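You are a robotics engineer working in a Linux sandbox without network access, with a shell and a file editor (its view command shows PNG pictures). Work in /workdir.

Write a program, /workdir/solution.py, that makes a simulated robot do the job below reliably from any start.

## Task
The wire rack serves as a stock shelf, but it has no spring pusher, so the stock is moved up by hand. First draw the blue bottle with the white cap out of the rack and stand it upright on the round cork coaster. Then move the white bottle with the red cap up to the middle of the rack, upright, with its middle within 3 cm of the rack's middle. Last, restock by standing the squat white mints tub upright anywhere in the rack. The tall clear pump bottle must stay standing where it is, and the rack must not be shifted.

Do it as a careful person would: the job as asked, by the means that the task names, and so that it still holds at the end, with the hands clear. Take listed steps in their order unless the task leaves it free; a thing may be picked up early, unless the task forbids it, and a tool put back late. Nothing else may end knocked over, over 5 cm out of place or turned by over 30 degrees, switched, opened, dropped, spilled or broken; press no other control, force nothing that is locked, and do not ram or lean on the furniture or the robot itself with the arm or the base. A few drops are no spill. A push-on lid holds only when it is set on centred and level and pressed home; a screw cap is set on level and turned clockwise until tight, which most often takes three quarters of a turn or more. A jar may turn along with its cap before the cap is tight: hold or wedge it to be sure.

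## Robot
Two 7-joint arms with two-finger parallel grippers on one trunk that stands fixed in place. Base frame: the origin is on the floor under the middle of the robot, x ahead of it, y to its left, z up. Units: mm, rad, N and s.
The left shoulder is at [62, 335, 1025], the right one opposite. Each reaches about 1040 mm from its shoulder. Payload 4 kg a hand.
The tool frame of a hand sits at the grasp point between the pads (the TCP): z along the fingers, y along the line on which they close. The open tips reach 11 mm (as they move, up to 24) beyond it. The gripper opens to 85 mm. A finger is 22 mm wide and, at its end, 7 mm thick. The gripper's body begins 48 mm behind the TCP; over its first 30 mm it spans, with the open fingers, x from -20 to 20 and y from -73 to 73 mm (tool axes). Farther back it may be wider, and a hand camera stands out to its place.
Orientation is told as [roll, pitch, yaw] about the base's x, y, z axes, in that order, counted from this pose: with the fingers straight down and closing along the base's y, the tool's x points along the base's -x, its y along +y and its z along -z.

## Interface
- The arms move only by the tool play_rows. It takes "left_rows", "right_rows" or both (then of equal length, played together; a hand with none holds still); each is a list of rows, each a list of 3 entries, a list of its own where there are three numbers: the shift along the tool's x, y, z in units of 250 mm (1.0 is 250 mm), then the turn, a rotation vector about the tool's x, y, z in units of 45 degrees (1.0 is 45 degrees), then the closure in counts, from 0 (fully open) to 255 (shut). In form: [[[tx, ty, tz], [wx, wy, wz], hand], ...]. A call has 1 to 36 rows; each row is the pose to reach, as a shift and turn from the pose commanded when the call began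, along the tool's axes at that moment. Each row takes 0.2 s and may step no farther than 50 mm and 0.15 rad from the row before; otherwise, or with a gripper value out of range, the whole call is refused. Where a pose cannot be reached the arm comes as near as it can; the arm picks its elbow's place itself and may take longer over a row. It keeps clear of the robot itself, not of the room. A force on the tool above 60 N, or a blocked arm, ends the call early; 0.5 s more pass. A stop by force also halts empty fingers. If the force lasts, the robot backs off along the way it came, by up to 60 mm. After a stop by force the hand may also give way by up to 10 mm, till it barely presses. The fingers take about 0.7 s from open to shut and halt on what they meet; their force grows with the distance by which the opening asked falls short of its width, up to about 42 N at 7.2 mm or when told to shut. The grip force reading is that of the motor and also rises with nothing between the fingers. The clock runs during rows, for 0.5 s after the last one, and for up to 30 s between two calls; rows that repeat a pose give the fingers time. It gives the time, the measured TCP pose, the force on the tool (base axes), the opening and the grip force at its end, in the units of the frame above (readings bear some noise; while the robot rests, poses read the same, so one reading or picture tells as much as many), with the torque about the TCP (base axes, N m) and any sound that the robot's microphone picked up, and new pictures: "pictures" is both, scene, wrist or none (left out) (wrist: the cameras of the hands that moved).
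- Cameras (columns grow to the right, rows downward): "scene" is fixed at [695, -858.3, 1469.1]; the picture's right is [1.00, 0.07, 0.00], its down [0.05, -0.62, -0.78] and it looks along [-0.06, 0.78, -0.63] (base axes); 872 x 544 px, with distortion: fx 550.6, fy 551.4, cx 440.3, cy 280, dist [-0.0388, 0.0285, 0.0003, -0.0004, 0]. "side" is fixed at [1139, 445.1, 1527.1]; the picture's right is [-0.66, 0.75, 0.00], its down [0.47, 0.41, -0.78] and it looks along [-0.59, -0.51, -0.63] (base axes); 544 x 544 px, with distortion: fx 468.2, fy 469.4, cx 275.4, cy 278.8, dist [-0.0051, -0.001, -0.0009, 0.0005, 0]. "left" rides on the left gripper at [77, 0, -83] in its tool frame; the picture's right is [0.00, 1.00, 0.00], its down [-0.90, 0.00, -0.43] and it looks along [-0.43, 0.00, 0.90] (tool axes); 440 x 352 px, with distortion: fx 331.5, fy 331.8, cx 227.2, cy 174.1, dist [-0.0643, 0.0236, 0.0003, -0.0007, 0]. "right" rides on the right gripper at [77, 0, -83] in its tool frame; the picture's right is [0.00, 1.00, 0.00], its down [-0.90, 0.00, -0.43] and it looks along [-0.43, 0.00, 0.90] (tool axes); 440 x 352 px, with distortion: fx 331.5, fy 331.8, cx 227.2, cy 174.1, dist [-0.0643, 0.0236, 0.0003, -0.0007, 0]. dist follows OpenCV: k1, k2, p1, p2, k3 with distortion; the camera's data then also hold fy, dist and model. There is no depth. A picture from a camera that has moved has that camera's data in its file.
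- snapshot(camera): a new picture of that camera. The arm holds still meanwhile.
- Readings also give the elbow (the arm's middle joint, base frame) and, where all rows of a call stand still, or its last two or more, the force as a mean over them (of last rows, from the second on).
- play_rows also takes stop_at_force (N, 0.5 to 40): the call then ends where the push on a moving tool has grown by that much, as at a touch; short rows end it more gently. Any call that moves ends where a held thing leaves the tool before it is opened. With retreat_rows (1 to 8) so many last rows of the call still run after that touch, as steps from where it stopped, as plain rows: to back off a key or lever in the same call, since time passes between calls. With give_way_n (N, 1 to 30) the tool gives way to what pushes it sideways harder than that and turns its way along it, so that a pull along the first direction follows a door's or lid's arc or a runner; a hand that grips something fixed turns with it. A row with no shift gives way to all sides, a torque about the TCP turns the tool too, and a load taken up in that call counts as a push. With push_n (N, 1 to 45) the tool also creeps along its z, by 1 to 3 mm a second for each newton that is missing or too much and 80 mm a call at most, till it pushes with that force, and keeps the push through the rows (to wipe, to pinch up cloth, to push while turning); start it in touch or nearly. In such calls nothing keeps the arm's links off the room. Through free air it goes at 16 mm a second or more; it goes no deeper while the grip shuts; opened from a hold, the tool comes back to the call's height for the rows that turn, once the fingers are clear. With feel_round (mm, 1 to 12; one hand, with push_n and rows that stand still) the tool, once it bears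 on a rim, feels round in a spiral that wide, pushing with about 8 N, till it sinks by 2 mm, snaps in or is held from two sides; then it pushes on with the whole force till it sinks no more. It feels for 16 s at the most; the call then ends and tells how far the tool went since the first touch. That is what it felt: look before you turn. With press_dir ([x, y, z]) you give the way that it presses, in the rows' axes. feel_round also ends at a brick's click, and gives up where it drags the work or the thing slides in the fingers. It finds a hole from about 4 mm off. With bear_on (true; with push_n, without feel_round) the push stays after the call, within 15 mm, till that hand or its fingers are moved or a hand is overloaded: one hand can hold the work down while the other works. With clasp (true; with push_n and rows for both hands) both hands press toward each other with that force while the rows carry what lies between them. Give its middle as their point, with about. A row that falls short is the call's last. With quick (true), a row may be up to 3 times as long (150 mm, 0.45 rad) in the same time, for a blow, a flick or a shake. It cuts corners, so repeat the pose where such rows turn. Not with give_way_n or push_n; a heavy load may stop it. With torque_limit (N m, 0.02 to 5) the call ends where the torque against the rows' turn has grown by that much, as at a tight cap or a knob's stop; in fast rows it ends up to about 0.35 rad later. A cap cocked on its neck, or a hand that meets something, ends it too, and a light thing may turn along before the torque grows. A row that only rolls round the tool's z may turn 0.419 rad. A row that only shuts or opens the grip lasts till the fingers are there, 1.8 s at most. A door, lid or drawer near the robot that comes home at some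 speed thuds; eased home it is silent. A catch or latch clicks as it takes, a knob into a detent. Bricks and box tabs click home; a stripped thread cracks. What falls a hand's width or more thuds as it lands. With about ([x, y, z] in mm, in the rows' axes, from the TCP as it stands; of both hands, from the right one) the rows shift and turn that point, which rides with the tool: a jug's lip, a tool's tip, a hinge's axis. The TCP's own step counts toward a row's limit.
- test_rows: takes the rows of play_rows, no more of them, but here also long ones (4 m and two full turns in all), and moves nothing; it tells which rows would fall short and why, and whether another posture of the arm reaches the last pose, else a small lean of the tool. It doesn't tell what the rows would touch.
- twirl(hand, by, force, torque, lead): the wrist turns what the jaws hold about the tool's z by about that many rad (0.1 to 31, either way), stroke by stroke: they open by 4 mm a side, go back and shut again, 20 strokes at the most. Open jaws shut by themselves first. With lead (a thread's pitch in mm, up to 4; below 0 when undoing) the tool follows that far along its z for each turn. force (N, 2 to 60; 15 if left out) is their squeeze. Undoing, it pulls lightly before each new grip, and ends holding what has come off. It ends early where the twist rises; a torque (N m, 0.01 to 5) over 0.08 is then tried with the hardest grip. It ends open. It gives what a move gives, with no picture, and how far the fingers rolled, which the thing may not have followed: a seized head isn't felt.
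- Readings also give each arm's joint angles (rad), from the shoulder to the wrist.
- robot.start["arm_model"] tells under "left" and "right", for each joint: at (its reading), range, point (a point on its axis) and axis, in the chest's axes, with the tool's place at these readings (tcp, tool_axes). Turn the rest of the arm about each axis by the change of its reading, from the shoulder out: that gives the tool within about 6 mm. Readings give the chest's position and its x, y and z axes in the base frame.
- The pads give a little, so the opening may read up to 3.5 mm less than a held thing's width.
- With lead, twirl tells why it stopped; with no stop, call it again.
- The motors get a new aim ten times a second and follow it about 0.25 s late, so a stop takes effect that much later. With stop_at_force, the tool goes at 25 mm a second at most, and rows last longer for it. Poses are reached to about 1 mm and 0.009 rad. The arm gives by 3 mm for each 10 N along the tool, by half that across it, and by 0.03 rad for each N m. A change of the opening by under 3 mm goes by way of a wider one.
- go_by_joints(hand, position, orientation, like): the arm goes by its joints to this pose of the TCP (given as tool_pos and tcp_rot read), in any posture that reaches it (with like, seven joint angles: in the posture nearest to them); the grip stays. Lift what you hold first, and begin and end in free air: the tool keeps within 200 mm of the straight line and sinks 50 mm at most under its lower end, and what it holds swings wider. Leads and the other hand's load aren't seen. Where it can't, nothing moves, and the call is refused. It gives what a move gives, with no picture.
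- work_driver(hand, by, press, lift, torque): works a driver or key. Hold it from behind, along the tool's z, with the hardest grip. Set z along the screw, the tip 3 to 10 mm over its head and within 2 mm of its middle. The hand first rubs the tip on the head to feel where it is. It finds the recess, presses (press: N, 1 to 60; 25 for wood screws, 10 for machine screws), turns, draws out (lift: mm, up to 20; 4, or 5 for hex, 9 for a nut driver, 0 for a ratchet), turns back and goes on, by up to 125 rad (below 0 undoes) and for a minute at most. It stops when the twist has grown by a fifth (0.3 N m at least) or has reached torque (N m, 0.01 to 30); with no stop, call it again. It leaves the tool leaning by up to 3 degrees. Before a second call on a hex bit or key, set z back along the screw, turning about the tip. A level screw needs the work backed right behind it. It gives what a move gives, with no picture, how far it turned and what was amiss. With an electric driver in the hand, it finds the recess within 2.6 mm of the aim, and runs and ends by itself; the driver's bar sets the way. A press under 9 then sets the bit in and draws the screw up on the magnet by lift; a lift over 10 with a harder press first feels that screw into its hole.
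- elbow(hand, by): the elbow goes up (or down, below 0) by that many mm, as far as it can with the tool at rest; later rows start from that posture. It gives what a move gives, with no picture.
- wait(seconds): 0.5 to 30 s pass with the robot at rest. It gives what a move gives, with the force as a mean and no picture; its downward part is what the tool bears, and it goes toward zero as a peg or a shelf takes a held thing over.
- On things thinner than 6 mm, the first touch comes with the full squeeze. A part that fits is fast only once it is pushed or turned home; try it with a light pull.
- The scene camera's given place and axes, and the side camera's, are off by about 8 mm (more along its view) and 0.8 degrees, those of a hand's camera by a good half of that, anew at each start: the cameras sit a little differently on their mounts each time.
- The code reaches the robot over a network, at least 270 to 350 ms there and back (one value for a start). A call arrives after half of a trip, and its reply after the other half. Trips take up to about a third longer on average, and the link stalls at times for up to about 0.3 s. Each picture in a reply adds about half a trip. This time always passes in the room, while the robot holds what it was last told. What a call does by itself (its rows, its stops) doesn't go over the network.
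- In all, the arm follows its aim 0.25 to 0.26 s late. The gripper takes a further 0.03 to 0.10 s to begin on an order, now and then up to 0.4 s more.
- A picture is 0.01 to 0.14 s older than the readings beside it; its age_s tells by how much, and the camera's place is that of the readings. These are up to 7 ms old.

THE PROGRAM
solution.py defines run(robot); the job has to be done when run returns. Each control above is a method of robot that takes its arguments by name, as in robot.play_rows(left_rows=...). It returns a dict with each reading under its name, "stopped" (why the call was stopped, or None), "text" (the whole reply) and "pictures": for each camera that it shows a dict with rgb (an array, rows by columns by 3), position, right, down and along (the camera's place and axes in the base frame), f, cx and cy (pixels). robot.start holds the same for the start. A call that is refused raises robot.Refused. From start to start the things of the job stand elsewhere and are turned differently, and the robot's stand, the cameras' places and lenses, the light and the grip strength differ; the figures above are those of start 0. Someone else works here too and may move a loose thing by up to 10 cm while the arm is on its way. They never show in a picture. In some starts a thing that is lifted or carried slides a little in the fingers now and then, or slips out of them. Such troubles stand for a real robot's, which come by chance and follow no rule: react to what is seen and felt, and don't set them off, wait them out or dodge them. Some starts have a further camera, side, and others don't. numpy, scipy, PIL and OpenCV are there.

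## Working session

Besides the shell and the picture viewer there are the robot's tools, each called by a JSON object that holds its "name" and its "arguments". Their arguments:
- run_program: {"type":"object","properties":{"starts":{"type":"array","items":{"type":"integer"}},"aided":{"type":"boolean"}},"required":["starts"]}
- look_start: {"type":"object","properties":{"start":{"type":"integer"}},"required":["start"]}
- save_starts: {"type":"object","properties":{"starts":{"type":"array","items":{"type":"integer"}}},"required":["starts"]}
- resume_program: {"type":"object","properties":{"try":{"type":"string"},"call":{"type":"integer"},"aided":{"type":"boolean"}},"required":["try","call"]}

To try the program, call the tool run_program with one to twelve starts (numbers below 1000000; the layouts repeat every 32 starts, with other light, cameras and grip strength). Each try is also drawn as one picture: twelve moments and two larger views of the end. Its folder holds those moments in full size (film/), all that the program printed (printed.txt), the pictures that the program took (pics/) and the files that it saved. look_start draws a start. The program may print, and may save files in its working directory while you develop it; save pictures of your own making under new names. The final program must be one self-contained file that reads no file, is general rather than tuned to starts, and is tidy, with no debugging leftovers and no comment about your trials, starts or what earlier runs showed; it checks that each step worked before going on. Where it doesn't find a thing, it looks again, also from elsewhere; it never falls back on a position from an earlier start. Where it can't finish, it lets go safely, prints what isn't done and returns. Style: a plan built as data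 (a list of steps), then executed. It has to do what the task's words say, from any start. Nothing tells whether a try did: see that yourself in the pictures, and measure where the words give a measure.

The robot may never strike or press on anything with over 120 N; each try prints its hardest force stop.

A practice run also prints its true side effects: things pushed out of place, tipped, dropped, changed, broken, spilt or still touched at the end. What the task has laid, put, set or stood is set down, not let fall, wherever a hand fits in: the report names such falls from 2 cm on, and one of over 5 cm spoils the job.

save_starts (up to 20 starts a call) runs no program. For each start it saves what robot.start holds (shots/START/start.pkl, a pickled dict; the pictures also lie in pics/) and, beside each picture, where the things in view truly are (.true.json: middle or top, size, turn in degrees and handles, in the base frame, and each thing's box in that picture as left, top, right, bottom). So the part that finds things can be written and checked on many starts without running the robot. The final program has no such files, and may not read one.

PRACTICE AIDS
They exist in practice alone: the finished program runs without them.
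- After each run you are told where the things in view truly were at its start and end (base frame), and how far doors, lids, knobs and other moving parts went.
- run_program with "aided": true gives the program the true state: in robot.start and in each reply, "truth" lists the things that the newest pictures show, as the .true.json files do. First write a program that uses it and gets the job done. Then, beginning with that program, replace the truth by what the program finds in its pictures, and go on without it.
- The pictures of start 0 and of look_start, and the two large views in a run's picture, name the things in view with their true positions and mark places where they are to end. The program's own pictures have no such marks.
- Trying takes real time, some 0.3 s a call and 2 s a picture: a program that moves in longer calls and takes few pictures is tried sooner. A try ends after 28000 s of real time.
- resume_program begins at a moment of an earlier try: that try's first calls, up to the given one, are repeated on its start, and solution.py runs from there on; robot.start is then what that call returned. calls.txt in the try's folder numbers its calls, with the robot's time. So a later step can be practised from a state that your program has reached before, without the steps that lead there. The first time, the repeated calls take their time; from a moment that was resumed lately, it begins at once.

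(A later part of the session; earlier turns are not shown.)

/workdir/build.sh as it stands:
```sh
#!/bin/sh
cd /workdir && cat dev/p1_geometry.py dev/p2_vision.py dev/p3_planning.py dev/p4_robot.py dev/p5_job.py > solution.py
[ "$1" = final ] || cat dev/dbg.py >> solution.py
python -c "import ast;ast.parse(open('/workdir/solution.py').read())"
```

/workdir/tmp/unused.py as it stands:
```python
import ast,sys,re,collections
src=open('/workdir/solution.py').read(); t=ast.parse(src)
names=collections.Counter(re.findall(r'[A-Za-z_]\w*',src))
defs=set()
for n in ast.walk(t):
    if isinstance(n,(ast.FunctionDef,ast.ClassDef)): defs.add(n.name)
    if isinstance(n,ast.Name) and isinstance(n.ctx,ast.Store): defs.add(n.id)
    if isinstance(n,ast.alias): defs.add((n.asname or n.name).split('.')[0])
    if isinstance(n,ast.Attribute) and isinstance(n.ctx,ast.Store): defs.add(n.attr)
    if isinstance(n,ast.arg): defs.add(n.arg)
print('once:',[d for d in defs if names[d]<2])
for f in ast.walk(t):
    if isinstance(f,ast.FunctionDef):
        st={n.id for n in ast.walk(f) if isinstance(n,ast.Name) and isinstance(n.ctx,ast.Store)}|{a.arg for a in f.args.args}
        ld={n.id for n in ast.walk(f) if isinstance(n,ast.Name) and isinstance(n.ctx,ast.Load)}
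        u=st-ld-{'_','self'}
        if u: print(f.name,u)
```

{"name": "run_program", "arguments": {"starts": [529,593,625,657,689,544], "aided": true}}

```text
start 529: the program ran to its end; ended at 321 s after 124 calls; force stops 0; side effects: none; picture: runs/029_start529/film.png
truly, at the start (base frame, mm): hand lotion bottle middle [752.0, -263.0, 825.0], turned -90.0 degrees; coaster top [781.0, 173.0, 774.0], turned 94.0 degrees; lens cleaner bottle middle [940.0, -291.0, 827.0], turned -91.0 degrees; wire rack top [817.0, -205.0, 778.0], turned -90.0 degrees; mints tub middle [770.0, -498.0, 794.0], turned -90.0 degrees; hand gel bottle middle [876.0, -283.0, 848.0], turned -96.0 degrees; hand lotion cap middle [752.0, -263.0, 892.0], turned -90.0 degrees
truly, at the end (base frame, mm): hand lotion bottle middle [780.0, 172.0, 831.0], turned -89.0 degrees; coaster top [781.0, 173.0, 774.0], turned 94.0 degrees; lens cleaner bottle middle [817.0, -204.0, 836.0], turned -66.0 degrees; wire rack top [818.0, -206.0, 778.0], turned -90.0 degrees; mints tub middle [819.0, -109.0, 804.0], turned -88.0 degrees; hand gel bottle middle [876.0, -283.0, 848.0], turned -96.0 degrees; gel pump middle [877.0, -275.0, 961.0], slid to -0.0 (shut 0.0, open 14.0); gel pump collar middle [876.0, -283.0, 860.0], turned -96.0 degrees
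truly, parts that move: gel pump slides from 0 (shut) to 14 (open) mm: -0 at the start, -0 to -0 on the way, -0 at the end

start 593: the program ran to its end; ended at 320 s after 124 calls; force stops 0; side effects: none; picture: runs/029_start593/film.png
truly, at the start (base frame, mm): hand lotion bottle middle [752.0, -263.0, 825.0], turned -90.0 degrees; coaster top [781.0, 173.0, 774.0], turned 94.0 degrees; lens cleaner bottle middle [940.0, -291.0, 827.0], turned -91.0 degrees; wire rack top [817.0, -205.0, 778.0], turned -90.0 degrees; mints tub middle [770.0, -498.0, 794.0], turned -90.0 degrees; hand gel bottle middle [876.0, -283.0, 848.0], turned -96.0 degrees
truly, at the end (base frame, mm): hand lotion bottle middle [781.0, 175.0, 831.0], turned -90.0 degrees; coaster top [781.0, 173.0, 774.0], turned 94.0 degrees; lens cleaner bottle middle [818.0, -205.0, 836.0], turned -81.0 degrees; wire rack top [819.0, -207.0, 778.0], turned -90.0 degrees; mints tub middle [821.0, -111.0, 804.0], turned -72.0 degrees; hand gel bottle middle [877.0, -283.0, 848.0], turned -96.0 degrees; gel pump middle [877.0, -275.0, 961.0], slid to -0.0 (shut 0.0, open 14.0); hand lotion cap middle [781.0, 175.0, 898.0], turned -90.0 degrees
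truly, parts that move: gel pump slides from 0 (shut) to 14 (open) mm: -0 at the start, -0 to -0 on the way, -0 at the end

start 625: the program ran to its end; ended at 313 s after 124 calls; force stops 0; side effects: none; picture: runs/029_start625/film.png
truly, at the start (base frame, mm): hand lotion bottle middle [752.0, -263.0, 825.0], turned -90.0 degrees; coaster top [781.0, 173.0, 774.0], turned 94.0 degrees; lens cleaner bottle middle [940.0, -291.0, 827.0], turned -91.0 degrees; wire rack top [817.0, -205.0, 778.0], turned -90.0 degrees; mints tub middle [770.0, -498.0, 794.0], turned -90.0 degrees; hand gel bottle middle [876.0, -283.0, 848.0], turned -96.0 degrees; hand lotion cap middle [752.0, -263.0, 892.0], turned -90.0 degrees
truly, at the end (base frame, mm): hand lotion bottle middle [782.0, 173.0, 831.0], turned -90.0 degrees; coaster top [781.0, 173.0, 774.0], turned 94.0 degrees; lens cleaner bottle middle [820.0, -205.0, 836.0], turned -102.0 degrees; wire rack top [819.0, -208.0, 778.0], turned -91.0 degrees; mints tub middle [823.0, -111.0, 804.0], turned -68.0 degrees; hand gel bottle middle [876.0, -283.0, 848.0], turned -96.0 degrees; gel pump middle [877.0, -275.0, 961.0], slid to -0.0 (shut 0.0, open 14.0)
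truly, parts that move: gel pump slides from 0 (shut) to 14 (open) mm: -0 at the start, -0 to -0 on the way, -0 at the end

start 657: the program ran to its end; ended at 328 s after 124 calls; force stops 0; side effects: none; picture: runs/029_start657/film.png
truly, at the start (base frame, mm): hand lotion bottle middle [752.0, -263.0, 825.0], turned -90.0 degrees; coaster top [781.0, 173.0, 774.0], turned 94.0 degrees; lens cleaner bottle middle [940.0, -291.0, 827.0], turned -91.0 degrees; wire rack top [817.0, -205.0, 778.0], turned -90.0 degrees; mints tub middle [770.0, -498.0, 794.0], turned -90.0 degrees; hand gel bottle middle [876.0, -283.0, 848.0], turned -96.0 degrees
truly, at the end (base frame, mm): hand lotion bottle middle [780.0, 172.0, 831.0], turned -90.0 degrees; coaster top [781.0, 173.0, 774.0], turned 94.0 degrees; lens cleaner bottle middle [821.0, -208.0, 836.0], turned -103.0 degrees; wire rack top [820.0, -207.0, 778.0], turned -90.0 degrees; mints tub middle [821.0, -111.0, 804.0], turned -87.0 degrees; hand gel bottle middle [876.0, -282.0, 848.0], turned -96.0 degrees; gel pump middle [877.0, -275.0, 961.0], slid to -0.0 (shut 0.0, open 14.0); hand lotion cap middle [780.0, 172.0, 898.0], turned -90.0 degrees
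truly, parts that move: gel pump slides from 0 (shut) to 14 (open) mm: -0 at the start, -0 to -0 on the way, -0 at the end

start 689: the program ran to its end; ended at 320 s after 124 calls; force stops 0; side effects: none; picture: runs/029_start689/film.png
truly, at the start (base frame, mm): hand lotion bottle middle [752.0, -263.0, 825.0], turned -90.0 degrees; coaster top [781.0, 173.0, 774.0], turned 94.0 degrees; lens cleaner bottle middle [940.0, -291.0, 827.0], turned -91.0 degrees; wire rack top [817.0, -205.0, 778.0], turned -90.0 degrees; mints tub middle [770.0, -498.0, 794.0], turned -90.0 degrees; hand gel bottle middle [876.0, -283.0, 848.0], turned -96.0 degrees; hand lotion cap middle [752.0, -263.0, 892.0], turned -90.0 degrees; coaster middle [781.0, 173.0, 771.0], turned 94.0 degrees; gel pump middle [877.0, -275.0, 961.0], slid to -0.0 (shut 0.0, open 14.0); mints cap middle [770.0, -498.0, 820.0], turned -90.0 degrees; gel pump collar middle [876.0, -283.0, 860.0], turned -96.0 degrees
truly, at the end (base frame, mm): hand lotion bottle middle [781.0, 172.0, 831.0], turned -89.0 degrees; coaster top [781.0, 173.0, 774.0], turned 94.0 degrees; lens cleaner bottle middle [822.0, -207.0, 836.0], turned -102.0 degrees; wire rack top [820.0, -208.0, 778.0], turned -90.0 degrees; mints tub middle [823.0, -111.0, 804.0], turned -89.0 degrees; hand gel bottle middle [876.0, -283.0, 848.0], turned -96.0 degrees; gel pump middle [877.0, -275.0, 961.0], slid to -0.0 (shut 0.0, open 14.0)
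truly, parts that move: gel pump slides from 0 (shut) to 14 (open) mm: -0 at the start, -0 to -0 on the way, -0 at the end

start 544: the program ran to its end; ended at 320 s after 124 calls; force stops 0; side effects: none; picture: runs/029_start544/film.png
truly, at the start (base frame, mm): hand lotion bottle middle [702.0, -214.0, 825.0], turned -90.0 degrees; coaster top [633.0, 227.0, 774.0], turned 82.0 degrees; lens cleaner bottle middle [890.0, -242.0, 827.0], turned -91.0 degrees; wire rack top [767.0, -156.0, 778.0], turned -90.0 degrees; mints tub middle [720.0, -449.0, 794.0], turned -90.0 degrees; hand gel bottle middle [827.0, -233.0, 848.0], turned -92.0 degrees; mints cap middle [720.0, -449.0, 820.0], turned -90.0 degrees; hand lotion cap middle [702.0, -214.0, 892.0], turned -90.0 degrees; gel pump middle [827.0, -226.0, 961.0], slid to -0.0 (shut 0.0, open 14.0); gel pump collar middle [827.0, -233.0, 860.0], turned -92.0 degrees
truly, at the end (base frame, mm): hand lotion bottle middle [634.0, 228.0, 831.0], turned -91.0 degrees; coaster top [633.0, 227.0, 774.0], turned 82.0 degrees; lens cleaner bottle middle [766.0, -154.0, 836.0], turned -100.0 degrees; wire rack top [767.0, -156.0, 778.0], turned -91.0 degrees; mints tub middle [770.0, -60.0, 804.0], turned -86.0 degrees; hand gel bottle middle [826.0, -233.0, 848.0], turned -92.0 degrees; hand lotion cap middle [634.0, 228.0, 898.0], turned -91.0 degrees; gel pump middle [826.0, -225.0, 961.0], slid to -0.0 (shut 0.0, open 14.0); gel pump collar middle [826.0, -233.0, 860.0], turned -92.0 degrees
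truly, parts that move: gel pump slides from 0 (shut) to 14 (open) mm: -0 at the start, -0 to -0 on the way, -0 at the end
```

```bash
cd /workdir; ./build.sh final; awk 'length>120{print FILENAME": "FNR}' solution.py; python tmp/unused.py; grep -n -i -E "truth|pickle|open\(|debug|LOG|layout|trial|start [0-9]" solution.py; sed -n '/^def is_caught/,/^class Grip/p' solution.py; cp solution.py tmp/final_candidate.py; md5sum solution.py; wc -l solution.py
```

```text
once: []
307:        red, green, blue = np.log(self.rgb + 12).transpose(2, 0, 1)
323:        thin = cv2.morphologyEx(np.minimum(cool, 1.2), cv2.MORPH_TOPHAT, brush)
428:        rack, trial = unpack(x)
429:        offsets = [((view.project(rack.to_base(marks), trial.get(view.camera))[0] - pixels) * normals).sum(-1)
724:        columns = np.logical_and.accumulate(~bare, axis=2) & ndimage.binary_opening(covered, np.ones((2, 2)))[..., None]
944:            trial = self.relaxed(path, size)
945:            trial_cost = self.cost(trial)
946:            if trial_cost < cost:
947:                path, cost = trial, trial_cost
def is_caught(room, thing):
    """Whether a thing stands under a wire, so that it would take the rack along if it were just lifted."""
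    lifted = stack([thing.pose.shifted(by * UP) for by in (0, 8, 16)])
    standing = thing.tilt < 0.3 and thing.foot[2] < TABLE + 9
    return standing and room.gaps(lifted, thing_spheres(thing.name))[:, 1].min() < -3


def unhooking(room, body, start):
    """The path that frees a caught load: up a little, tipped away from the wire, then drawn out.

    Its stages are given as the shift of the load's foot and the turn about that, in mm at its top."""
    thing = body.load.carried(ORIGIN, start)

    def poses(stages):
        turns = stages[..., 3:] / thing.height
        R = turn(turns.reshape(-1, 3)).reshape(*turns.shape, 3)
        feet = thing.foot + stages[..., :3] + thing.radius * length(turns[..., :2])[..., None] * UP
        return Pose(feet + R @ (start.p - thing.foot), R @ start.R)

    def best(options):
        steps = length(np.diff(options, axis=1))
        costs = tightness(body.gaps(room, poses(options), nudge=NUDGE))
        on_the_way = ((costs[:, 1:] + costs[:, :-1]) * (steps + steps ** 2 / 8)).sum(-1)
        return options[(on_the_way + 200 * costs[:, -1]).argmin()]

    shares = np.linspace(0, 1, 12)[:, None]
    tips = np.vstack([ring(by, 0, 24) for by in (16, 24, 32, 40)])[:, None] * ramp(shares, 0, 0.6)
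    lifts = (SLACK + DRAWN * ramp(shares, 0.6, 1)) * (UP + np.cross(tips, UP) * ramp(shares, 0.6, 1) / thing.height)
    stages = best(np.concatenate([lifts, tips], -1))
    for scale in np.geomspace(6, 1, 60):
        bumps = np.exp(-((shares - RANDOM.uniform(size=(30, 1, 1))) / 0.25) ** 2) * ramp(shares, 0, 0.2)
        changes = bumps * RANDOM.normal(size=(30, 1, 6)) * scale * np.linspace(0, 1, 30)[:, None, None]
        changes[:, -1, 2] = 0
        stages = best(stages + changes)
    return np.vstack([to_path(start), to_path(poses(stages))])


def find_path(room, body, start, goal):
    """A path between two tool poses, or None. It is narrow only where it has to be."""
    caught = body.load is not None and is_caught(room, body.load.carried(ORIGIN, start))
    lead_in = unhooking(room, body, start) if caught else to_path(start)[None]
    for least in (3, 1, -1):
        passage = Passage(room, body, to_pose(lead_in[-1]), goal, least)
        if distances_along(passage.ends)[-1] < 12:
            return np.vstack([lead_in, passage.ends[1]])
        path = passage.rough_path()
        if path is not None:
            return np.vstack([lead_in[:-1], passage.smooth(path)])
    return None


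class Grip(NamedTuple):
9e5364c9cdbe79890c5bbe41027287eb  solution.py
1619 solution.py
```

{"name": "run_program", "arguments": {"starts": [458283,368512,537403,366636,141160,743140]}}

```text
start 458283: the program ran to its end; ended at 301 s after 124 calls; force stops 0; side effects: none; picture: runs/030_start458283/film.png
truly, at the start (base frame, mm): hand lotion bottle middle [702.0, -263.0, 825.0], turned -90.0 degrees; coaster top [821.0, 212.0, 774.0], turned 27.0 degrees; lens cleaner bottle middle [890.0, -291.0, 827.0], turned -91.0 degrees; wire rack top [767.0, -205.0, 778.0], turned -90.0 degrees; mints tub middle [720.0, -498.0, 794.0], turned -90.0 degrees; hand gel bottle middle [822.0, -276.0, 848.0], turned -107.0 degrees; hand lotion cap middle [702.0, -263.0, 892.0], turned -90.0 degrees; mints cap middle [720.0, -498.0, 820.0], turned -90.0 degrees; gel pump middle [824.0, -268.0, 961.0], slid to -0.0 (shut 0.0, open 14.0); gel pump collar middle [822.0, -276.0, 860.0], turned -107.0 degrees; wire rack middle [767.0, -205.0, 823.0], turned -91.0 degrees
truly, at the end (base frame, mm): hand lotion bottle middle [822.0, 211.0, 831.0], turned -90.0 degrees; coaster top [821.0, 212.0, 774.0], turned 27.0 degrees; lens cleaner bottle middle [771.0, -205.0, 836.0], turned -112.0 degrees; wire rack top [768.0, -205.0, 778.0], turned -90.0 degrees; mints tub middle [770.0, -109.0, 804.0], turned -90.0 degrees; hand gel bottle middle [822.0, -276.0, 848.0], turned -107.0 degrees; gel pump middle [824.0, -268.0, 961.0], slid to -0.0 (shut 0.0, open 14.0); gel pump collar middle [822.0, -276.0, 860.0], turned -107.0 degrees; lens cleaner cap middle [770.0, -204.0, 902.0], turned -112.0 degrees
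truly, parts that move: gel pump slides from 0 (shut) to 14 (open) mm: -0 at the start, -0 to -0 on the way, -0 at the end; latch of network plug A turns from 0 (shut) to 4 (open) degrees: -0 at the start, -0 to -0 on the way, -0 at the end

start 368512: the program ran to its end; ended at 310 s after 124 calls; force stops 0; side effects: none; picture: runs/030_start368512/film.png
truly, at the start (base frame, mm): hand lotion bottle middle [702.0, -214.0, 825.0], turned -90.0 degrees; coaster top [633.0, 227.0, 774.0], turned 82.0 degrees; lens cleaner bottle middle [890.0, -242.0, 827.0], turned -91.0 degrees; wire rack top [767.0, -155.0, 778.0], turned -90.0 degrees; mints tub middle [720.0, -449.0, 794.0], turned -90.0 degrees; hand gel bottle middle [827.0, -233.0, 848.0], turned -92.0 degrees; hand lotion cap middle [702.0, -214.0, 892.0], turned -90.0 degrees; mints cap middle [720.0, -449.0, 820.0], turned -90.0 degrees; gel pump middle [827.0, -226.0, 961.0], slid to -0.0 (shut 0.0, open 14.0); gel pump collar middle [827.0, -233.0, 860.0], turned -92.0 degrees
truly, at the end (base frame, mm): hand lotion bottle middle [633.0, 226.0, 831.0], turned -91.0 degrees; coaster top [633.0, 227.0, 774.0], turned 82.0 degrees; lens cleaner bottle middle [770.0, -157.0, 836.0], turned -100.0 degrees; wire rack top [770.0, -157.0, 778.0], turned -90.0 degrees; mints tub middle [771.0, -60.0, 804.0], turned -88.0 degrees; hand gel bottle middle [827.0, -233.0, 848.0], turned -92.0 degrees; hand lotion cap middle [633.0, 226.0, 898.0], turned -91.0 degrees; gel pump middle [827.0, -226.0, 961.0], slid to -0.0 (shut 0.0, open 14.0); gel pump collar middle [827.0, -233.0, 860.0], turned -92.0 degrees
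truly, parts that move: gel pump slides from 0 (shut) to 14 (open) mm: -0 at the start, -0 to -0 on the way, -0 at the end

start 537403: the program ran to its end; ended at 350 s after 145 calls; force stops 0; side effects: none; picture: runs/030_start537403/film.png
truly, at the start (base frame, mm): hand lotion bottle middle [841.0, 88.0, 795.0], turned 172.0 degrees; coaster top [818.0, 557.0, 774.0], turned 27.0 degrees; lens cleaner bottle middle [942.0, 179.0, 825.0], turned -90.0 degrees; wire rack top [877.0, 97.0, 778.0], turned -90.0 degrees; mints tub middle [820.0, -196.0, 794.0], turned -90.0 degrees; hand gel bottle middle [915.0, 1.0, 843.0], turned -73.0 degrees
truly, at the end (base frame, mm): hand lotion bottle middle [816.0, 560.0, 831.0], turned 176.0 degrees; coaster top [818.0, 557.0, 774.0], turned 27.0 degrees; lens cleaner bottle middle [876.0, 109.0, 836.0], turned -91.0 degrees; wire rack top [877.0, 97.0, 778.0], turned -90.0 degrees; mints tub middle [879.0, 179.0, 804.0], turned -93.0 degrees; hand gel bottle middle [915.0, 1.0, 843.0], turned -73.0 degrees; hand lotion cap middle [816.0, 560.0, 898.0], turned 176.0 degrees
truly, parts that move: gel pump slides from 0 (shut) to 14 (open) mm: -0 at the start, -0 to -0 on the way, -0 at the end; latch of network plug A turns from 0 (shut) to 4 (open) degrees: -0 at the start, -0 to -0 on the way, -0 at the end

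start 366636: the program ran to its end; ended at 265 s after 118 calls; force stops 0; side effects: none; picture: runs/030_start366636/film.png
truly, at the start (base frame, mm): hand lotion bottle middle [752.0, 170.0, 825.0], turned -90.0 degrees; coaster top [702.0, 643.0, 774.0], turned 116.0 degrees; lens cleaner bottle middle [892.0, 170.0, 825.0], turned -90.0 degrees; wire rack top [822.0, 170.0, 778.0], turned -90.0 degrees; mints tub middle [770.0, -115.0, 794.0], turned -90.0 degrees; hand gel bottle middle [877.0, 250.0, 849.0], turned -90.0 degrees; hand lotion cap middle [752.0, 170.0, 892.0], turned -90.0 degrees; mints cap middle [770.0, -115.0, 820.0], turned -90.0 degrees; gel pump middle [877.0, 255.0, 962.0], slid to -0.0 (shut 0.0, open 14.0)
truly, at the end (base frame, mm): hand lotion bottle middle [704.0, 643.0, 831.0], turned -90.0 degrees; coaster top [702.0, 643.0, 774.0], turned 116.0 degrees; lens cleaner bottle middle [822.0, 169.0, 836.0], turned -89.0 degrees; wire rack top [822.0, 170.0, 778.0], turned -90.0 degrees; mints tub middle [821.0, 74.0, 805.0], turned -104.0 degrees; hand gel bottle middle [877.0, 250.0, 849.0], turned -90.0 degrees; hand lotion cap middle [704.0, 643.0, 898.0], turned -90.0 degrees; gel pump middle [877.0, 255.0, 962.0], slid to -0.0 (shut 0.0, open 14.0)
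truly, parts that move: gel pump slides from 0 (shut) to 14 (open) mm: -0 at the start, -0 to -0 on the way, -0 at the end; latch of network plug A turns from 0 (shut) to 4 (open) degrees: -0 at the start, -0 to -0 on the way, -0 at the end

start 141160: the program ran to its end; ended at 274 s after 119 calls; force stops 0; side effects: none; picture: runs/030_start141160/film.png
truly, at the start (base frame, mm): hand lotion bottle middle [759.0, 55.0, 794.0], turned 14.0 degrees; coaster top [735.0, 371.0, 774.0], turned -104.0 degrees; lens cleaner bottle middle [871.0, -16.0, 825.0], turned -97.0 degrees; wire rack top [805.0, -15.0, 778.0], turned -90.0 degrees; mints tub middle [770.0, -330.0, 794.0], turned -90.0 degrees; hand gel bottle middle [877.0, -216.0, 848.0], turned -90.0 degrees
truly, at the end (base frame, mm): hand lotion bottle middle [735.0, 371.0, 831.0], turned -117.0 degrees; coaster top [735.0, 371.0, 774.0], turned -104.0 degrees; lens cleaner bottle middle [803.0, -15.0, 836.0], turned -98.0 degrees; wire rack top [805.0, -15.0, 778.0], turned -90.0 degrees; mints tub middle [802.0, -97.0, 805.0], turned -67.0 degrees; hand gel bottle middle [877.0, -216.0, 848.0], turned -90.0 degrees; hand lotion cap middle [735.0, 371.0, 898.0], turned -117.0 degrees
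truly, parts that move: gel pump slides from 0 (shut) to 14 (open) mm: -0 at the start, -0 to -0 on the way, -0 at the end; latch of network plug A turns from 0 (shut) to 4 (open) degrees: -0 at the start, -0 to -0 on the way, -0 at the end

start 743140: the program ran to its end; ended at 249 s after 118 calls; force stops 0; side effects: none; picture: runs/030_start743140/film.png
truly, at the start (base frame, mm): hand lotion bottle middle [795.0, 177.0, 825.0], turned -91.0 degrees; coaster top [857.0, 541.0, 774.0], turned 174.0 degrees; lens cleaner bottle middle [892.0, 99.0, 825.0], turned -90.0 degrees; wire rack top [832.0, 99.0, 778.0], turned -90.0 degrees; mints tub middle [770.0, -186.0, 794.0], turned -90.0 degrees; hand gel bottle middle [883.0, 16.0, 848.0], turned -91.0 degrees; hand lotion cap middle [795.0, 177.0, 892.0], turned -91.0 degrees
truly, at the end (base frame, mm): hand lotion bottle middle [860.0, 543.0, 831.0], turned -92.0 degrees; coaster top [857.0, 541.0, 774.0], turned 174.0 degrees; lens cleaner bottle middle [831.0, 100.0, 836.0], turned -90.0 degrees; wire rack top [832.0, 99.0, 778.0], turned -90.0 degrees; mints tub middle [834.0, 181.0, 804.0], turned -86.0 degrees; hand gel bottle middle [883.0, 16.0, 848.0], turned -91.0 degrees; hand lotion cap middle [860.0, 543.0, 898.0], turned -92.0 degrees
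truly, parts that move: gel pump slides from 0 (shut) to 14 (open) mm: -0 at the start, -0 to -0 on the way, -0 at the end; latch of network plug A turns from 0 (shut) to 4 (open) degrees: -0 at the start, -0 to -0 on the way, -0 at the end
```

{"name": "run_program", "arguments": {"starts": [614385,924597,232909,667335,255235,220905]}}

```text
start 614385: the program ran to its end; ended at 319 s after 124 calls; force stops 0; side effects: none; picture: runs/031_start614385/film.png
truly, at the start (base frame, mm): hand lotion bottle middle [752.0, -263.0, 825.0], turned -90.0 degrees; coaster top [781.0, 173.0, 774.0], turned 94.0 degrees; lens cleaner bottle middle [940.0, -291.0, 827.0], turned -91.0 degrees; wire rack top [817.0, -205.0, 778.0], turned -90.0 degrees; mints tub middle [770.0, -498.0, 794.0], turned -90.0 degrees; hand gel bottle middle [876.0, -283.0, 848.0], turned -96.0 degrees; hand lotion cap middle [752.0, -263.0, 892.0], turned -90.0 degrees; gel pump middle [877.0, -275.0, 961.0], slid to -0.0 (shut 0.0, open 14.0)
truly, at the end (base frame, mm): hand lotion bottle middle [780.0, 174.0, 831.0], turned -89.0 degrees; coaster top [781.0, 173.0, 774.0], turned 94.0 degrees; lens cleaner bottle middle [820.0, -205.0, 836.0], turned -86.0 degrees; wire rack top [819.0, -206.0, 778.0], turned -90.0 degrees; mints tub middle [820.0, -109.0, 804.0], turned -88.0 degrees; hand gel bottle middle [876.0, -283.0, 848.0], turned -96.0 degrees; gel pump middle [877.0, -275.0, 961.0], slid to -0.0 (shut 0.0, open 14.0); hand lotion cap middle [780.0, 174.0, 898.0], turned -89.0 degrees
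truly, parts that move: gel pump slides from 0 (shut) to 14 (open) mm: -0 at the start, -0 to -0 on the way, -0 at the end

start 924597: the program ran to its end; ended at 269 s after 123 calls; force stops 0; side effects: none; picture: runs/031_start924597/film.png
truly, at the start (base frame, mm): hand lotion bottle middle [802.0, -126.0, 825.0], turned -90.0 degrees; coaster top [725.0, 288.0, 774.0], turned -91.0 degrees; lens cleaner bottle middle [924.0, -136.0, 825.0], turned -90.0 degrees; wire rack top [872.0, -56.0, 778.0], turned -90.0 degrees; mints tub middle [820.0, -391.0, 794.0], turned -90.0 degrees; hand gel bottle middle [927.0, -278.0, 848.0], turned -90.0 degrees
truly, at the end (base frame, mm): hand lotion bottle middle [723.0, 287.0, 831.0], turned -90.0 degrees; coaster top [725.0, 288.0, 774.0], turned -91.0 degrees; lens cleaner bottle middle [871.0, -57.0, 836.0], turned -90.0 degrees; wire rack top [872.0, -56.0, 778.0], turned -90.0 degrees; mints tub middle [870.0, -138.0, 805.0], turned -88.0 degrees; hand gel bottle middle [927.0, -278.0, 848.0], turned -90.0 degrees; hand lotion cap middle [723.0, 287.0, 898.0], turned -90.0 degrees
truly, parts that move: gel pump slides from 0 (shut) to 14 (open) mm: -0 at the start, -0 to -0 on the way, -0 at the end

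start 232909: the program ran to its end; ended at 256 s after 124 calls; force stops 0; side effects: none; picture: runs/031_start232909/film.png
truly, at the start (base frame, mm): hand lotion bottle middle [752.0, 118.0, 825.0], turned -90.0 degrees; coaster top [839.0, 520.0, 774.0], turned -180.0 degrees; lens cleaner bottle middle [890.0, 118.0, 825.0], turned -91.0 degrees; wire rack top [822.0, 188.0, 778.0], turned -90.0 degrees; mints tub middle [770.0, -167.0, 794.0], turned -90.0 degrees; hand gel bottle middle [877.0, -53.0, 848.0], turned -90.0 degrees; hand lotion cap middle [752.0, 118.0, 892.0], turned -90.0 degrees; mints cap middle [770.0, -167.0, 820.0], turned -90.0 degrees
truly, at the end (base frame, mm): hand lotion bottle middle [838.0, 518.0, 831.0], turned -89.0 degrees; coaster top [839.0, 520.0, 774.0], turned -180.0 degrees; lens cleaner bottle middle [821.0, 189.0, 836.0], turned -90.0 degrees; wire rack top [822.0, 188.0, 778.0], turned -90.0 degrees; mints tub middle [820.0, 92.0, 805.0], turned -110.0 degrees; hand gel bottle middle [877.0, -53.0, 848.0], turned -90.0 degrees; hand lotion cap middle [838.0, 518.0, 898.0], turned -89.0 degrees
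truly, parts that move: gel pump slides from 0 (shut) to 14 (open) mm: -0 at the start, -0 to -0 on the way, -0 at the end; latch of network plug A turns from 0 (shut) to 4 (open) degrees: -0 at the start, -0 to -0 on the way, -0 at the end

start 667335: the program ran to its end; ended at 264 s after 124 calls; force stops 0; side effects: none; picture: runs/031_start667335/film.png
truly, at the start (base frame, mm): hand lotion bottle middle [752.0, 45.0, 825.0], turned -90.0 degrees; coaster top [834.0, 310.0, 774.0], turned 22.0 degrees; lens cleaner bottle middle [890.0, 45.0, 825.0], turned -91.0 degrees; wire rack top [822.0, 115.0, 778.0], turned -90.0 degrees; mints tub middle [770.0, -260.0, 794.0], turned -90.0 degrees; hand gel bottle middle [877.0, -91.0, 848.0], turned -90.0 degrees; hand lotion cap middle [752.0, 45.0, 892.0], turned -90.0 degrees; mints cap middle [770.0, -260.0, 820.0], turned -90.0 degrees
truly, at the end (base frame, mm): hand lotion bottle middle [834.0, 309.0, 831.0], turned -90.0 degrees; coaster top [834.0, 310.0, 774.0], turned 22.0 degrees; lens cleaner bottle middle [822.0, 116.0, 836.0], turned -91.0 degrees; wire rack top [823.0, 116.0, 778.0], turned -90.0 degrees; mints tub middle [822.0, 36.0, 805.0], turned -76.0 degrees; hand gel bottle middle [877.0, -91.0, 848.0], turned -90.0 degrees; hand lotion cap middle [834.0, 309.0, 898.0], turned -90.0 degrees
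truly, parts that move: gel pump slides from 0 (shut) to 14 (open) mm: -0 at the start, -0 to -0 on the way, -0 at the end; latch of network plug A turns from 0 (shut) to 4 (open) degrees: -0 at the start, -0 to -0 on the way, -0 at the end

start 255235: the program ran to its end; ended at 291 s after 119 calls; force stops 0; side effects: none; picture: runs/031_start255235/film.png
truly, at the start (base frame, mm): hand lotion bottle middle [694.0, -193.0, 794.0], turned 16.0 degrees; coaster top [716.0, 253.0, 774.0], turned -70.0 degrees; lens cleaner bottle middle [841.0, -112.0, 829.0], turned -89.0 degrees; wire rack top [772.0, -121.0, 778.0], turned -90.0 degrees; mints tub middle [720.0, -386.0, 794.0], turned -90.0 degrees; hand gel bottle middle [827.0, -209.0, 851.0], turned -90.0 degrees; hand lotion cap middle [692.0, -259.0, 789.0], turned 16.0 degrees; mints cap middle [720.0, -386.0, 820.0], turned -90.0 degrees; gel pump middle [828.0, -188.0, 962.0], slid to -0.0 (shut 0.0, open 14.0); gel pump collar middle [827.0, -207.0, 863.0], turned -90.0 degrees; wire rack middle [772.0, -121.0, 823.0], turned -91.0 degrees; lens cleaner cap middle [840.0, -124.0, 894.0], turned -89.0 degrees; coaster middle [716.0, 253.0, 771.0], turned -70.0 degrees
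truly, at the end (base frame, mm): hand lotion bottle middle [718.0, 254.0, 831.0], turned 34.0 degrees; coaster top [716.0, 253.0, 774.0], turned -70.0 degrees; lens cleaner bottle middle [770.0, -120.0, 836.0], turned -92.0 degrees; wire rack top [772.0, -121.0, 778.0], turned -90.0 degrees; mints tub middle [774.0, -25.0, 804.0], turned -84.0 degrees; hand gel bottle middle [827.0, -209.0, 851.0], turned -90.0 degrees; hand lotion cap middle [718.0, 254.0, 898.0], turned 34.0 degrees; gel pump middle [828.0, -188.0, 962.0], slid to -0.0 (shut 0.0, open 14.0); gel pump collar middle [827.0, -207.0, 863.0], turned -90.0 degrees
truly, parts that move: gel pump slides from 0 (shut) to 14 (open) mm: -0 at the start, -0 to -0 on the way, -0 at the end; latch of network plug A turns from 0 (shut) to 4 (open) degrees: -0 at the start, -0 to -0 on the way, -0 at the end

start 220905: the program ran to its end; ended at 291 s after 125 calls; force stops 0; side effects: none; picture: runs/031_start220905/film.png
truly, at the start (base frame, mm): hand lotion bottle middle [792.0, 82.0, 794.0], turned 19.0 degrees; coaster top [875.0, 446.0, 774.0], turned 10.0 degrees; lens cleaner bottle middle [883.0, 114.0, 805.0], turned -17.0 degrees; wire rack top [872.0, 155.0, 778.0], turned -90.0 degrees; mints tub middle [820.0, -130.0, 794.0], turned -90.0 degrees; hand gel bottle middle [932.0, 76.0, 848.0], turned -93.0 degrees; mints cap middle [820.0, -130.0, 820.0], turned -90.0 degrees
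truly, at the end (base frame, mm): hand lotion bottle middle [875.0, 445.0, 831.0], turned -45.0 degrees; coaster top [875.0, 446.0, 774.0], turned 10.0 degrees; lens cleaner bottle middle [872.0, 154.0, 836.0], turned -55.0 degrees; wire rack top [872.0, 155.0, 778.0], turned -90.0 degrees; mints tub middle [874.0, 238.0, 804.0], turned -86.0 degrees; hand gel bottle middle [932.0, 76.0, 848.0], turned -93.0 degrees; hand lotion cap middle [875.0, 445.0, 898.0], turned -45.0 degrees
truly, parts that move: gel pump slides from 0 (shut) to 14 (open) mm: -0 at the start, -0 to -0 on the way, -0 at the end; latch of network plug A turns from 0 (shut) to 4 (open) degrees: -0 at the start, -0 to -0 on the way, -0 at the end
```

View /workdir/runs/030_start368512/film.png

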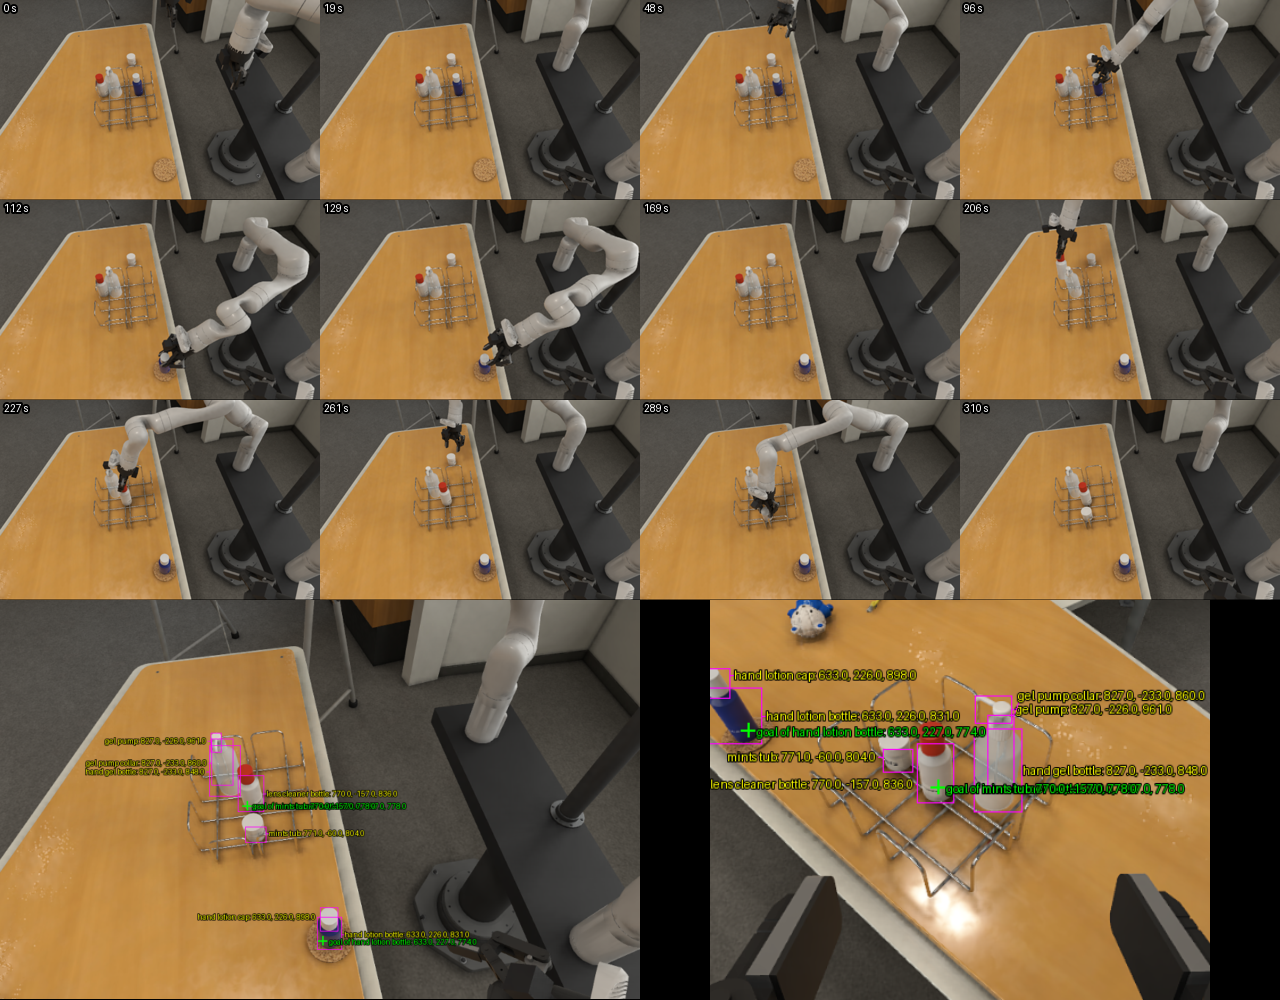

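{"name": "run_program", "arguments": {"starts": [721881,847311,371543,149726,696820,268828]}}

```text
start 721881: the program ran to its end; ended at 255 s after 123 calls; force stops 0; side effects: none; picture: runs/032_start721881/film.png
truly, at the start (base frame, mm): hand lotion bottle middle [648.0, -15.0, 825.0], turned -90.0 degrees; coaster top [783.0, 295.0, 774.0], turned 130.0 degrees; lens cleaner bottle middle [824.0, -15.0, 825.0], turned -91.0 degrees; wire rack top [698.0, -15.0, 778.0], turned -90.0 degrees; mints tub middle [666.0, -300.0, 794.0], turned -90.0 degrees; hand gel bottle middle [661.0, -95.0, 809.0], turned -89.0 degrees; hand lotion cap middle [648.0, -15.0, 892.0], turned -90.0 degrees; gel pump middle [550.0, -77.0, 795.0], slid to -0.0 (shut 0.0, open 14.0); gel pump collar middle [649.0, -94.0, 807.0], turned -89.0 degrees; mints cap middle [666.0, -300.0, 820.0], turned -90.0 degrees
truly, at the end (base frame, mm): hand lotion bottle middle [784.0, 294.0, 831.0], turned -90.0 degrees; coaster top [783.0, 295.0, 774.0], turned 130.0 degrees; lens cleaner bottle middle [698.0, -14.0, 836.0], turned -92.0 degrees; wire rack top [698.0, -15.0, 778.0], turned -90.0 degrees; mints tub middle [699.0, 82.0, 804.0], turned -89.0 degrees; hand gel bottle middle [661.0, -95.0, 809.0], turned -89.0 degrees; hand lotion cap middle [784.0, 294.0, 898.0], turned -90.0 degrees
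truly, parts that move: gel pump slides from 0 (shut) to 14 (open) mm: -0 at the start, -0 to -0 on the way, -0 at the end

start 847311: the program ran to its end; ended at 249 s after 123 calls; force stops 0; side effects: none; picture: runs/032_start847311/film.png
truly, at the start (base frame, mm): hand lotion bottle middle [872.0, -16.0, 825.0], turned -92.0 degrees; coaster top [779.0, 532.0, 774.0], turned -81.0 degrees; lens cleaner bottle middle [971.0, -15.0, 825.0], turned -90.0 degrees; wire rack top [831.0, -15.0, 778.0], turned -90.0 degrees; mints tub middle [849.0, -300.0, 794.0], turned -90.0 degrees; hand gel bottle middle [1007.0, -96.0, 848.0], turned -90.0 degrees
truly, at the end (base frame, mm): hand lotion bottle middle [780.0, 532.0, 831.0], turned -92.0 degrees; coaster top [779.0, 532.0, 774.0], turned -81.0 degrees; lens cleaner bottle middle [830.0, -17.0, 836.0], turned -90.0 degrees; wire rack top [831.0, -15.0, 778.0], turned -90.0 degrees; mints tub middle [828.0, -97.0, 805.0], turned -69.0 degrees; hand gel bottle middle [1007.0, -96.0, 848.0], turned -90.0 degrees; hand lotion cap middle [780.0, 532.0, 898.0], turned -92.0 degrees
truly, parts that move: gel pump slides from 0 (shut) to 14 (open) mm: -0 at the start, -0 to -0 on the way, -0 at the end; latch of network plug A turns from 0 (shut) to 4 (open) degrees: -0 at the start, -0 to -0 on the way, -0 at the end

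start 371543: the program ran to its end; ended at 252 s after 119 calls; force stops 0; side effects: none; picture: runs/032_start371543/film.png
truly, at the start (base frame, mm): hand lotion bottle middle [782.0, 127.0, 796.0], turned 27.0 degrees; coaster top [803.0, 541.0, 774.0], turned -67.0 degrees; lens cleaner bottle middle [892.0, -14.0, 825.0], turned -90.0 degrees; wire rack top [839.0, -9.0, 778.0], turned -90.0 degrees; mints tub middle [770.0, -264.0, 794.0], turned -90.0 degrees; hand gel bottle middle [886.0, -81.0, 848.0], turned -84.0 degrees; mints cap middle [770.0, -264.0, 820.0], turned -90.0 degrees
truly, at the end (base frame, mm): hand lotion bottle middle [804.0, 540.0, 831.0], turned -103.0 degrees; coaster top [803.0, 541.0, 774.0], turned -67.0 degrees; lens cleaner bottle middle [840.0, -9.0, 836.0], turned -90.0 degrees; wire rack top [839.0, -9.0, 778.0], turned -90.0 degrees; mints tub middle [842.0, 73.0, 804.0], turned -97.0 degrees; hand gel bottle middle [886.0, -81.0, 848.0], turned -84.0 degrees; hand lotion cap middle [804.0, 540.0, 898.0], turned -103.0 degrees
truly, parts that move: gel pump slides from 0 (shut) to 14 (open) mm: -0 at the start, -0 to -0 on the way, -0 at the end; latch of network plug A turns from 0 (shut) to 4 (open) degrees: -0 at the start, -0 to -0 on the way, -0 at the end

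start 149726: the program ran to its end; ended at 265 s after 123 calls; force stops 0; side effects: none; picture: runs/032_start149726/film.png
truly, at the start (base frame, mm): hand lotion bottle middle [666.0, -20.0, 800.0], turned 120.0 degrees; coaster top [707.0, 398.0, 774.0], turned -96.0 degrees; lens cleaner bottle middle [953.0, -100.0, 825.0], turned -90.0 degrees; wire rack top [778.0, -40.0, 778.0], turned -90.0 degrees; mints tub middle [770.0, -350.0, 794.0], turned -90.0 degrees; hand gel bottle middle [955.0, -191.0, 848.0], turned -90.0 degrees; hand lotion cap middle [610.0, -54.0, 788.0], turned 120.0 degrees
truly, at the end (base frame, mm): hand lotion bottle middle [705.0, 402.0, 831.0], turned -166.0 degrees; coaster top [707.0, 398.0, 774.0], turned -96.0 degrees; lens cleaner bottle middle [779.0, -40.0, 836.0], turned -89.0 degrees; wire rack top [778.0, -40.0, 778.0], turned -90.0 degrees; mints tub middle [776.0, -122.0, 805.0], turned -89.0 degrees; hand gel bottle middle [955.0, -191.0, 848.0], turned -90.0 degrees; hand lotion cap middle [705.0, 402.0, 898.0], turned -166.0 degrees
truly, parts that move: gel pump slides from 0 (shut) to 14 (open) mm: -0 at the start, -0 to -0 on the way, -0 at the end; latch of network plug A turns from 0 (shut) to 4 (open) degrees: -0 at the start, -0 to -0 on the way, -0 at the end

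start 696820: the program ran to its end; ended at 289 s after 124 calls; force stops 0; side effects: none; picture: runs/032_start696820/film.png
truly, at the start (base frame, mm): hand lotion bottle middle [664.0, 20.0, 796.0], turned -24.0 degrees; coaster top [751.0, 373.0, 774.0], turned 125.0 degrees; lens cleaner bottle middle [784.0, 18.0, 827.0], turned -100.0 degrees; wire rack top [722.0, -73.0, 778.0], turned -90.0 degrees; mints tub middle [670.0, -358.0, 794.0], turned -90.0 degrees; hand gel bottle middle [782.0, -145.0, 848.0], turned -90.0 degrees; gel pump middle [782.0, -138.0, 961.0], slid to -0.0 (shut 0.0, open 14.0); mints cap middle [670.0, -358.0, 820.0], turned -90.0 degrees; hand lotion cap middle [671.0, 86.0, 801.0], turned -24.0 degrees; gel pump collar middle [782.0, -145.0, 860.0], turned -90.0 degrees; wire rack middle [722.0, -73.0, 823.0], turned -91.0 degrees; lens cleaner cap middle [778.0, 60.0, 878.0], turned -100.0 degrees
truly, at the end (base frame, mm): hand lotion bottle middle [748.0, 371.0, 831.0], turned -122.0 degrees; coaster top [751.0, 373.0, 774.0], turned 125.0 degrees; lens cleaner bottle middle [721.0, -73.0, 836.0], turned -151.0 degrees; wire rack top [722.0, -73.0, 778.0], turned -90.0 degrees; mints tub middle [724.0, 23.0, 804.0], turned -90.0 degrees; hand gel bottle middle [782.0, -145.0, 848.0], turned -90.0 degrees; hand lotion cap middle [748.0, 371.0, 898.0], turned -122.0 degrees; gel pump middle [782.0, -138.0, 961.0], slid to -0.0 (shut 0.0, open 14.0)
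truly, parts that move: gel pump slides from 0 (shut) to 14 (open) mm: -0 at the start, -0 to -0 on the way, -0 at the end; latch of network plug A turns from 0 (shut) to 4 (open) degrees: -0 at the start, -0 to -0 on the way, -0 at the end

start 268828: the program ran to its end; ended at 310 s after 124 calls; force stops 0; side effects: none; picture: runs/032_start268828/film.png
truly, at the start (base frame, mm): hand lotion bottle middle [760.0, -57.0, 794.0], turned 17.0 degrees; coaster top [883.0, 310.0, 774.0], turned -57.0 degrees; lens cleaner bottle middle [878.0, -58.0, 796.0], turned 7.0 degrees; wire rack top [822.0, -134.0, 778.0], turned -90.0 degrees; mints tub middle [770.0, -419.0, 794.0], turned -90.0 degrees; hand gel bottle middle [876.0, -217.0, 848.0], turned -89.0 degrees; mints cap middle [770.0, -419.0, 820.0], turned -90.0 degrees
truly, at the end (base frame, mm): hand lotion bottle middle [888.0, 310.0, 831.0], turned -129.0 degrees; coaster top [883.0, 310.0, 774.0], turned -57.0 degrees; lens cleaner bottle middle [823.0, -146.0, 836.0], turned 172.0 degrees; wire rack top [822.0, -135.0, 778.0], turned -90.0 degrees; mints tub middle [826.0, -38.0, 804.0], turned -87.0 degrees; hand gel bottle middle [876.0, -218.0, 848.0], turned -89.0 degrees
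truly, parts that move: gel pump slides from 0 (shut) to 14 (open) mm: -0 at the start, -0 to -0 on the way, -0 at the end
```

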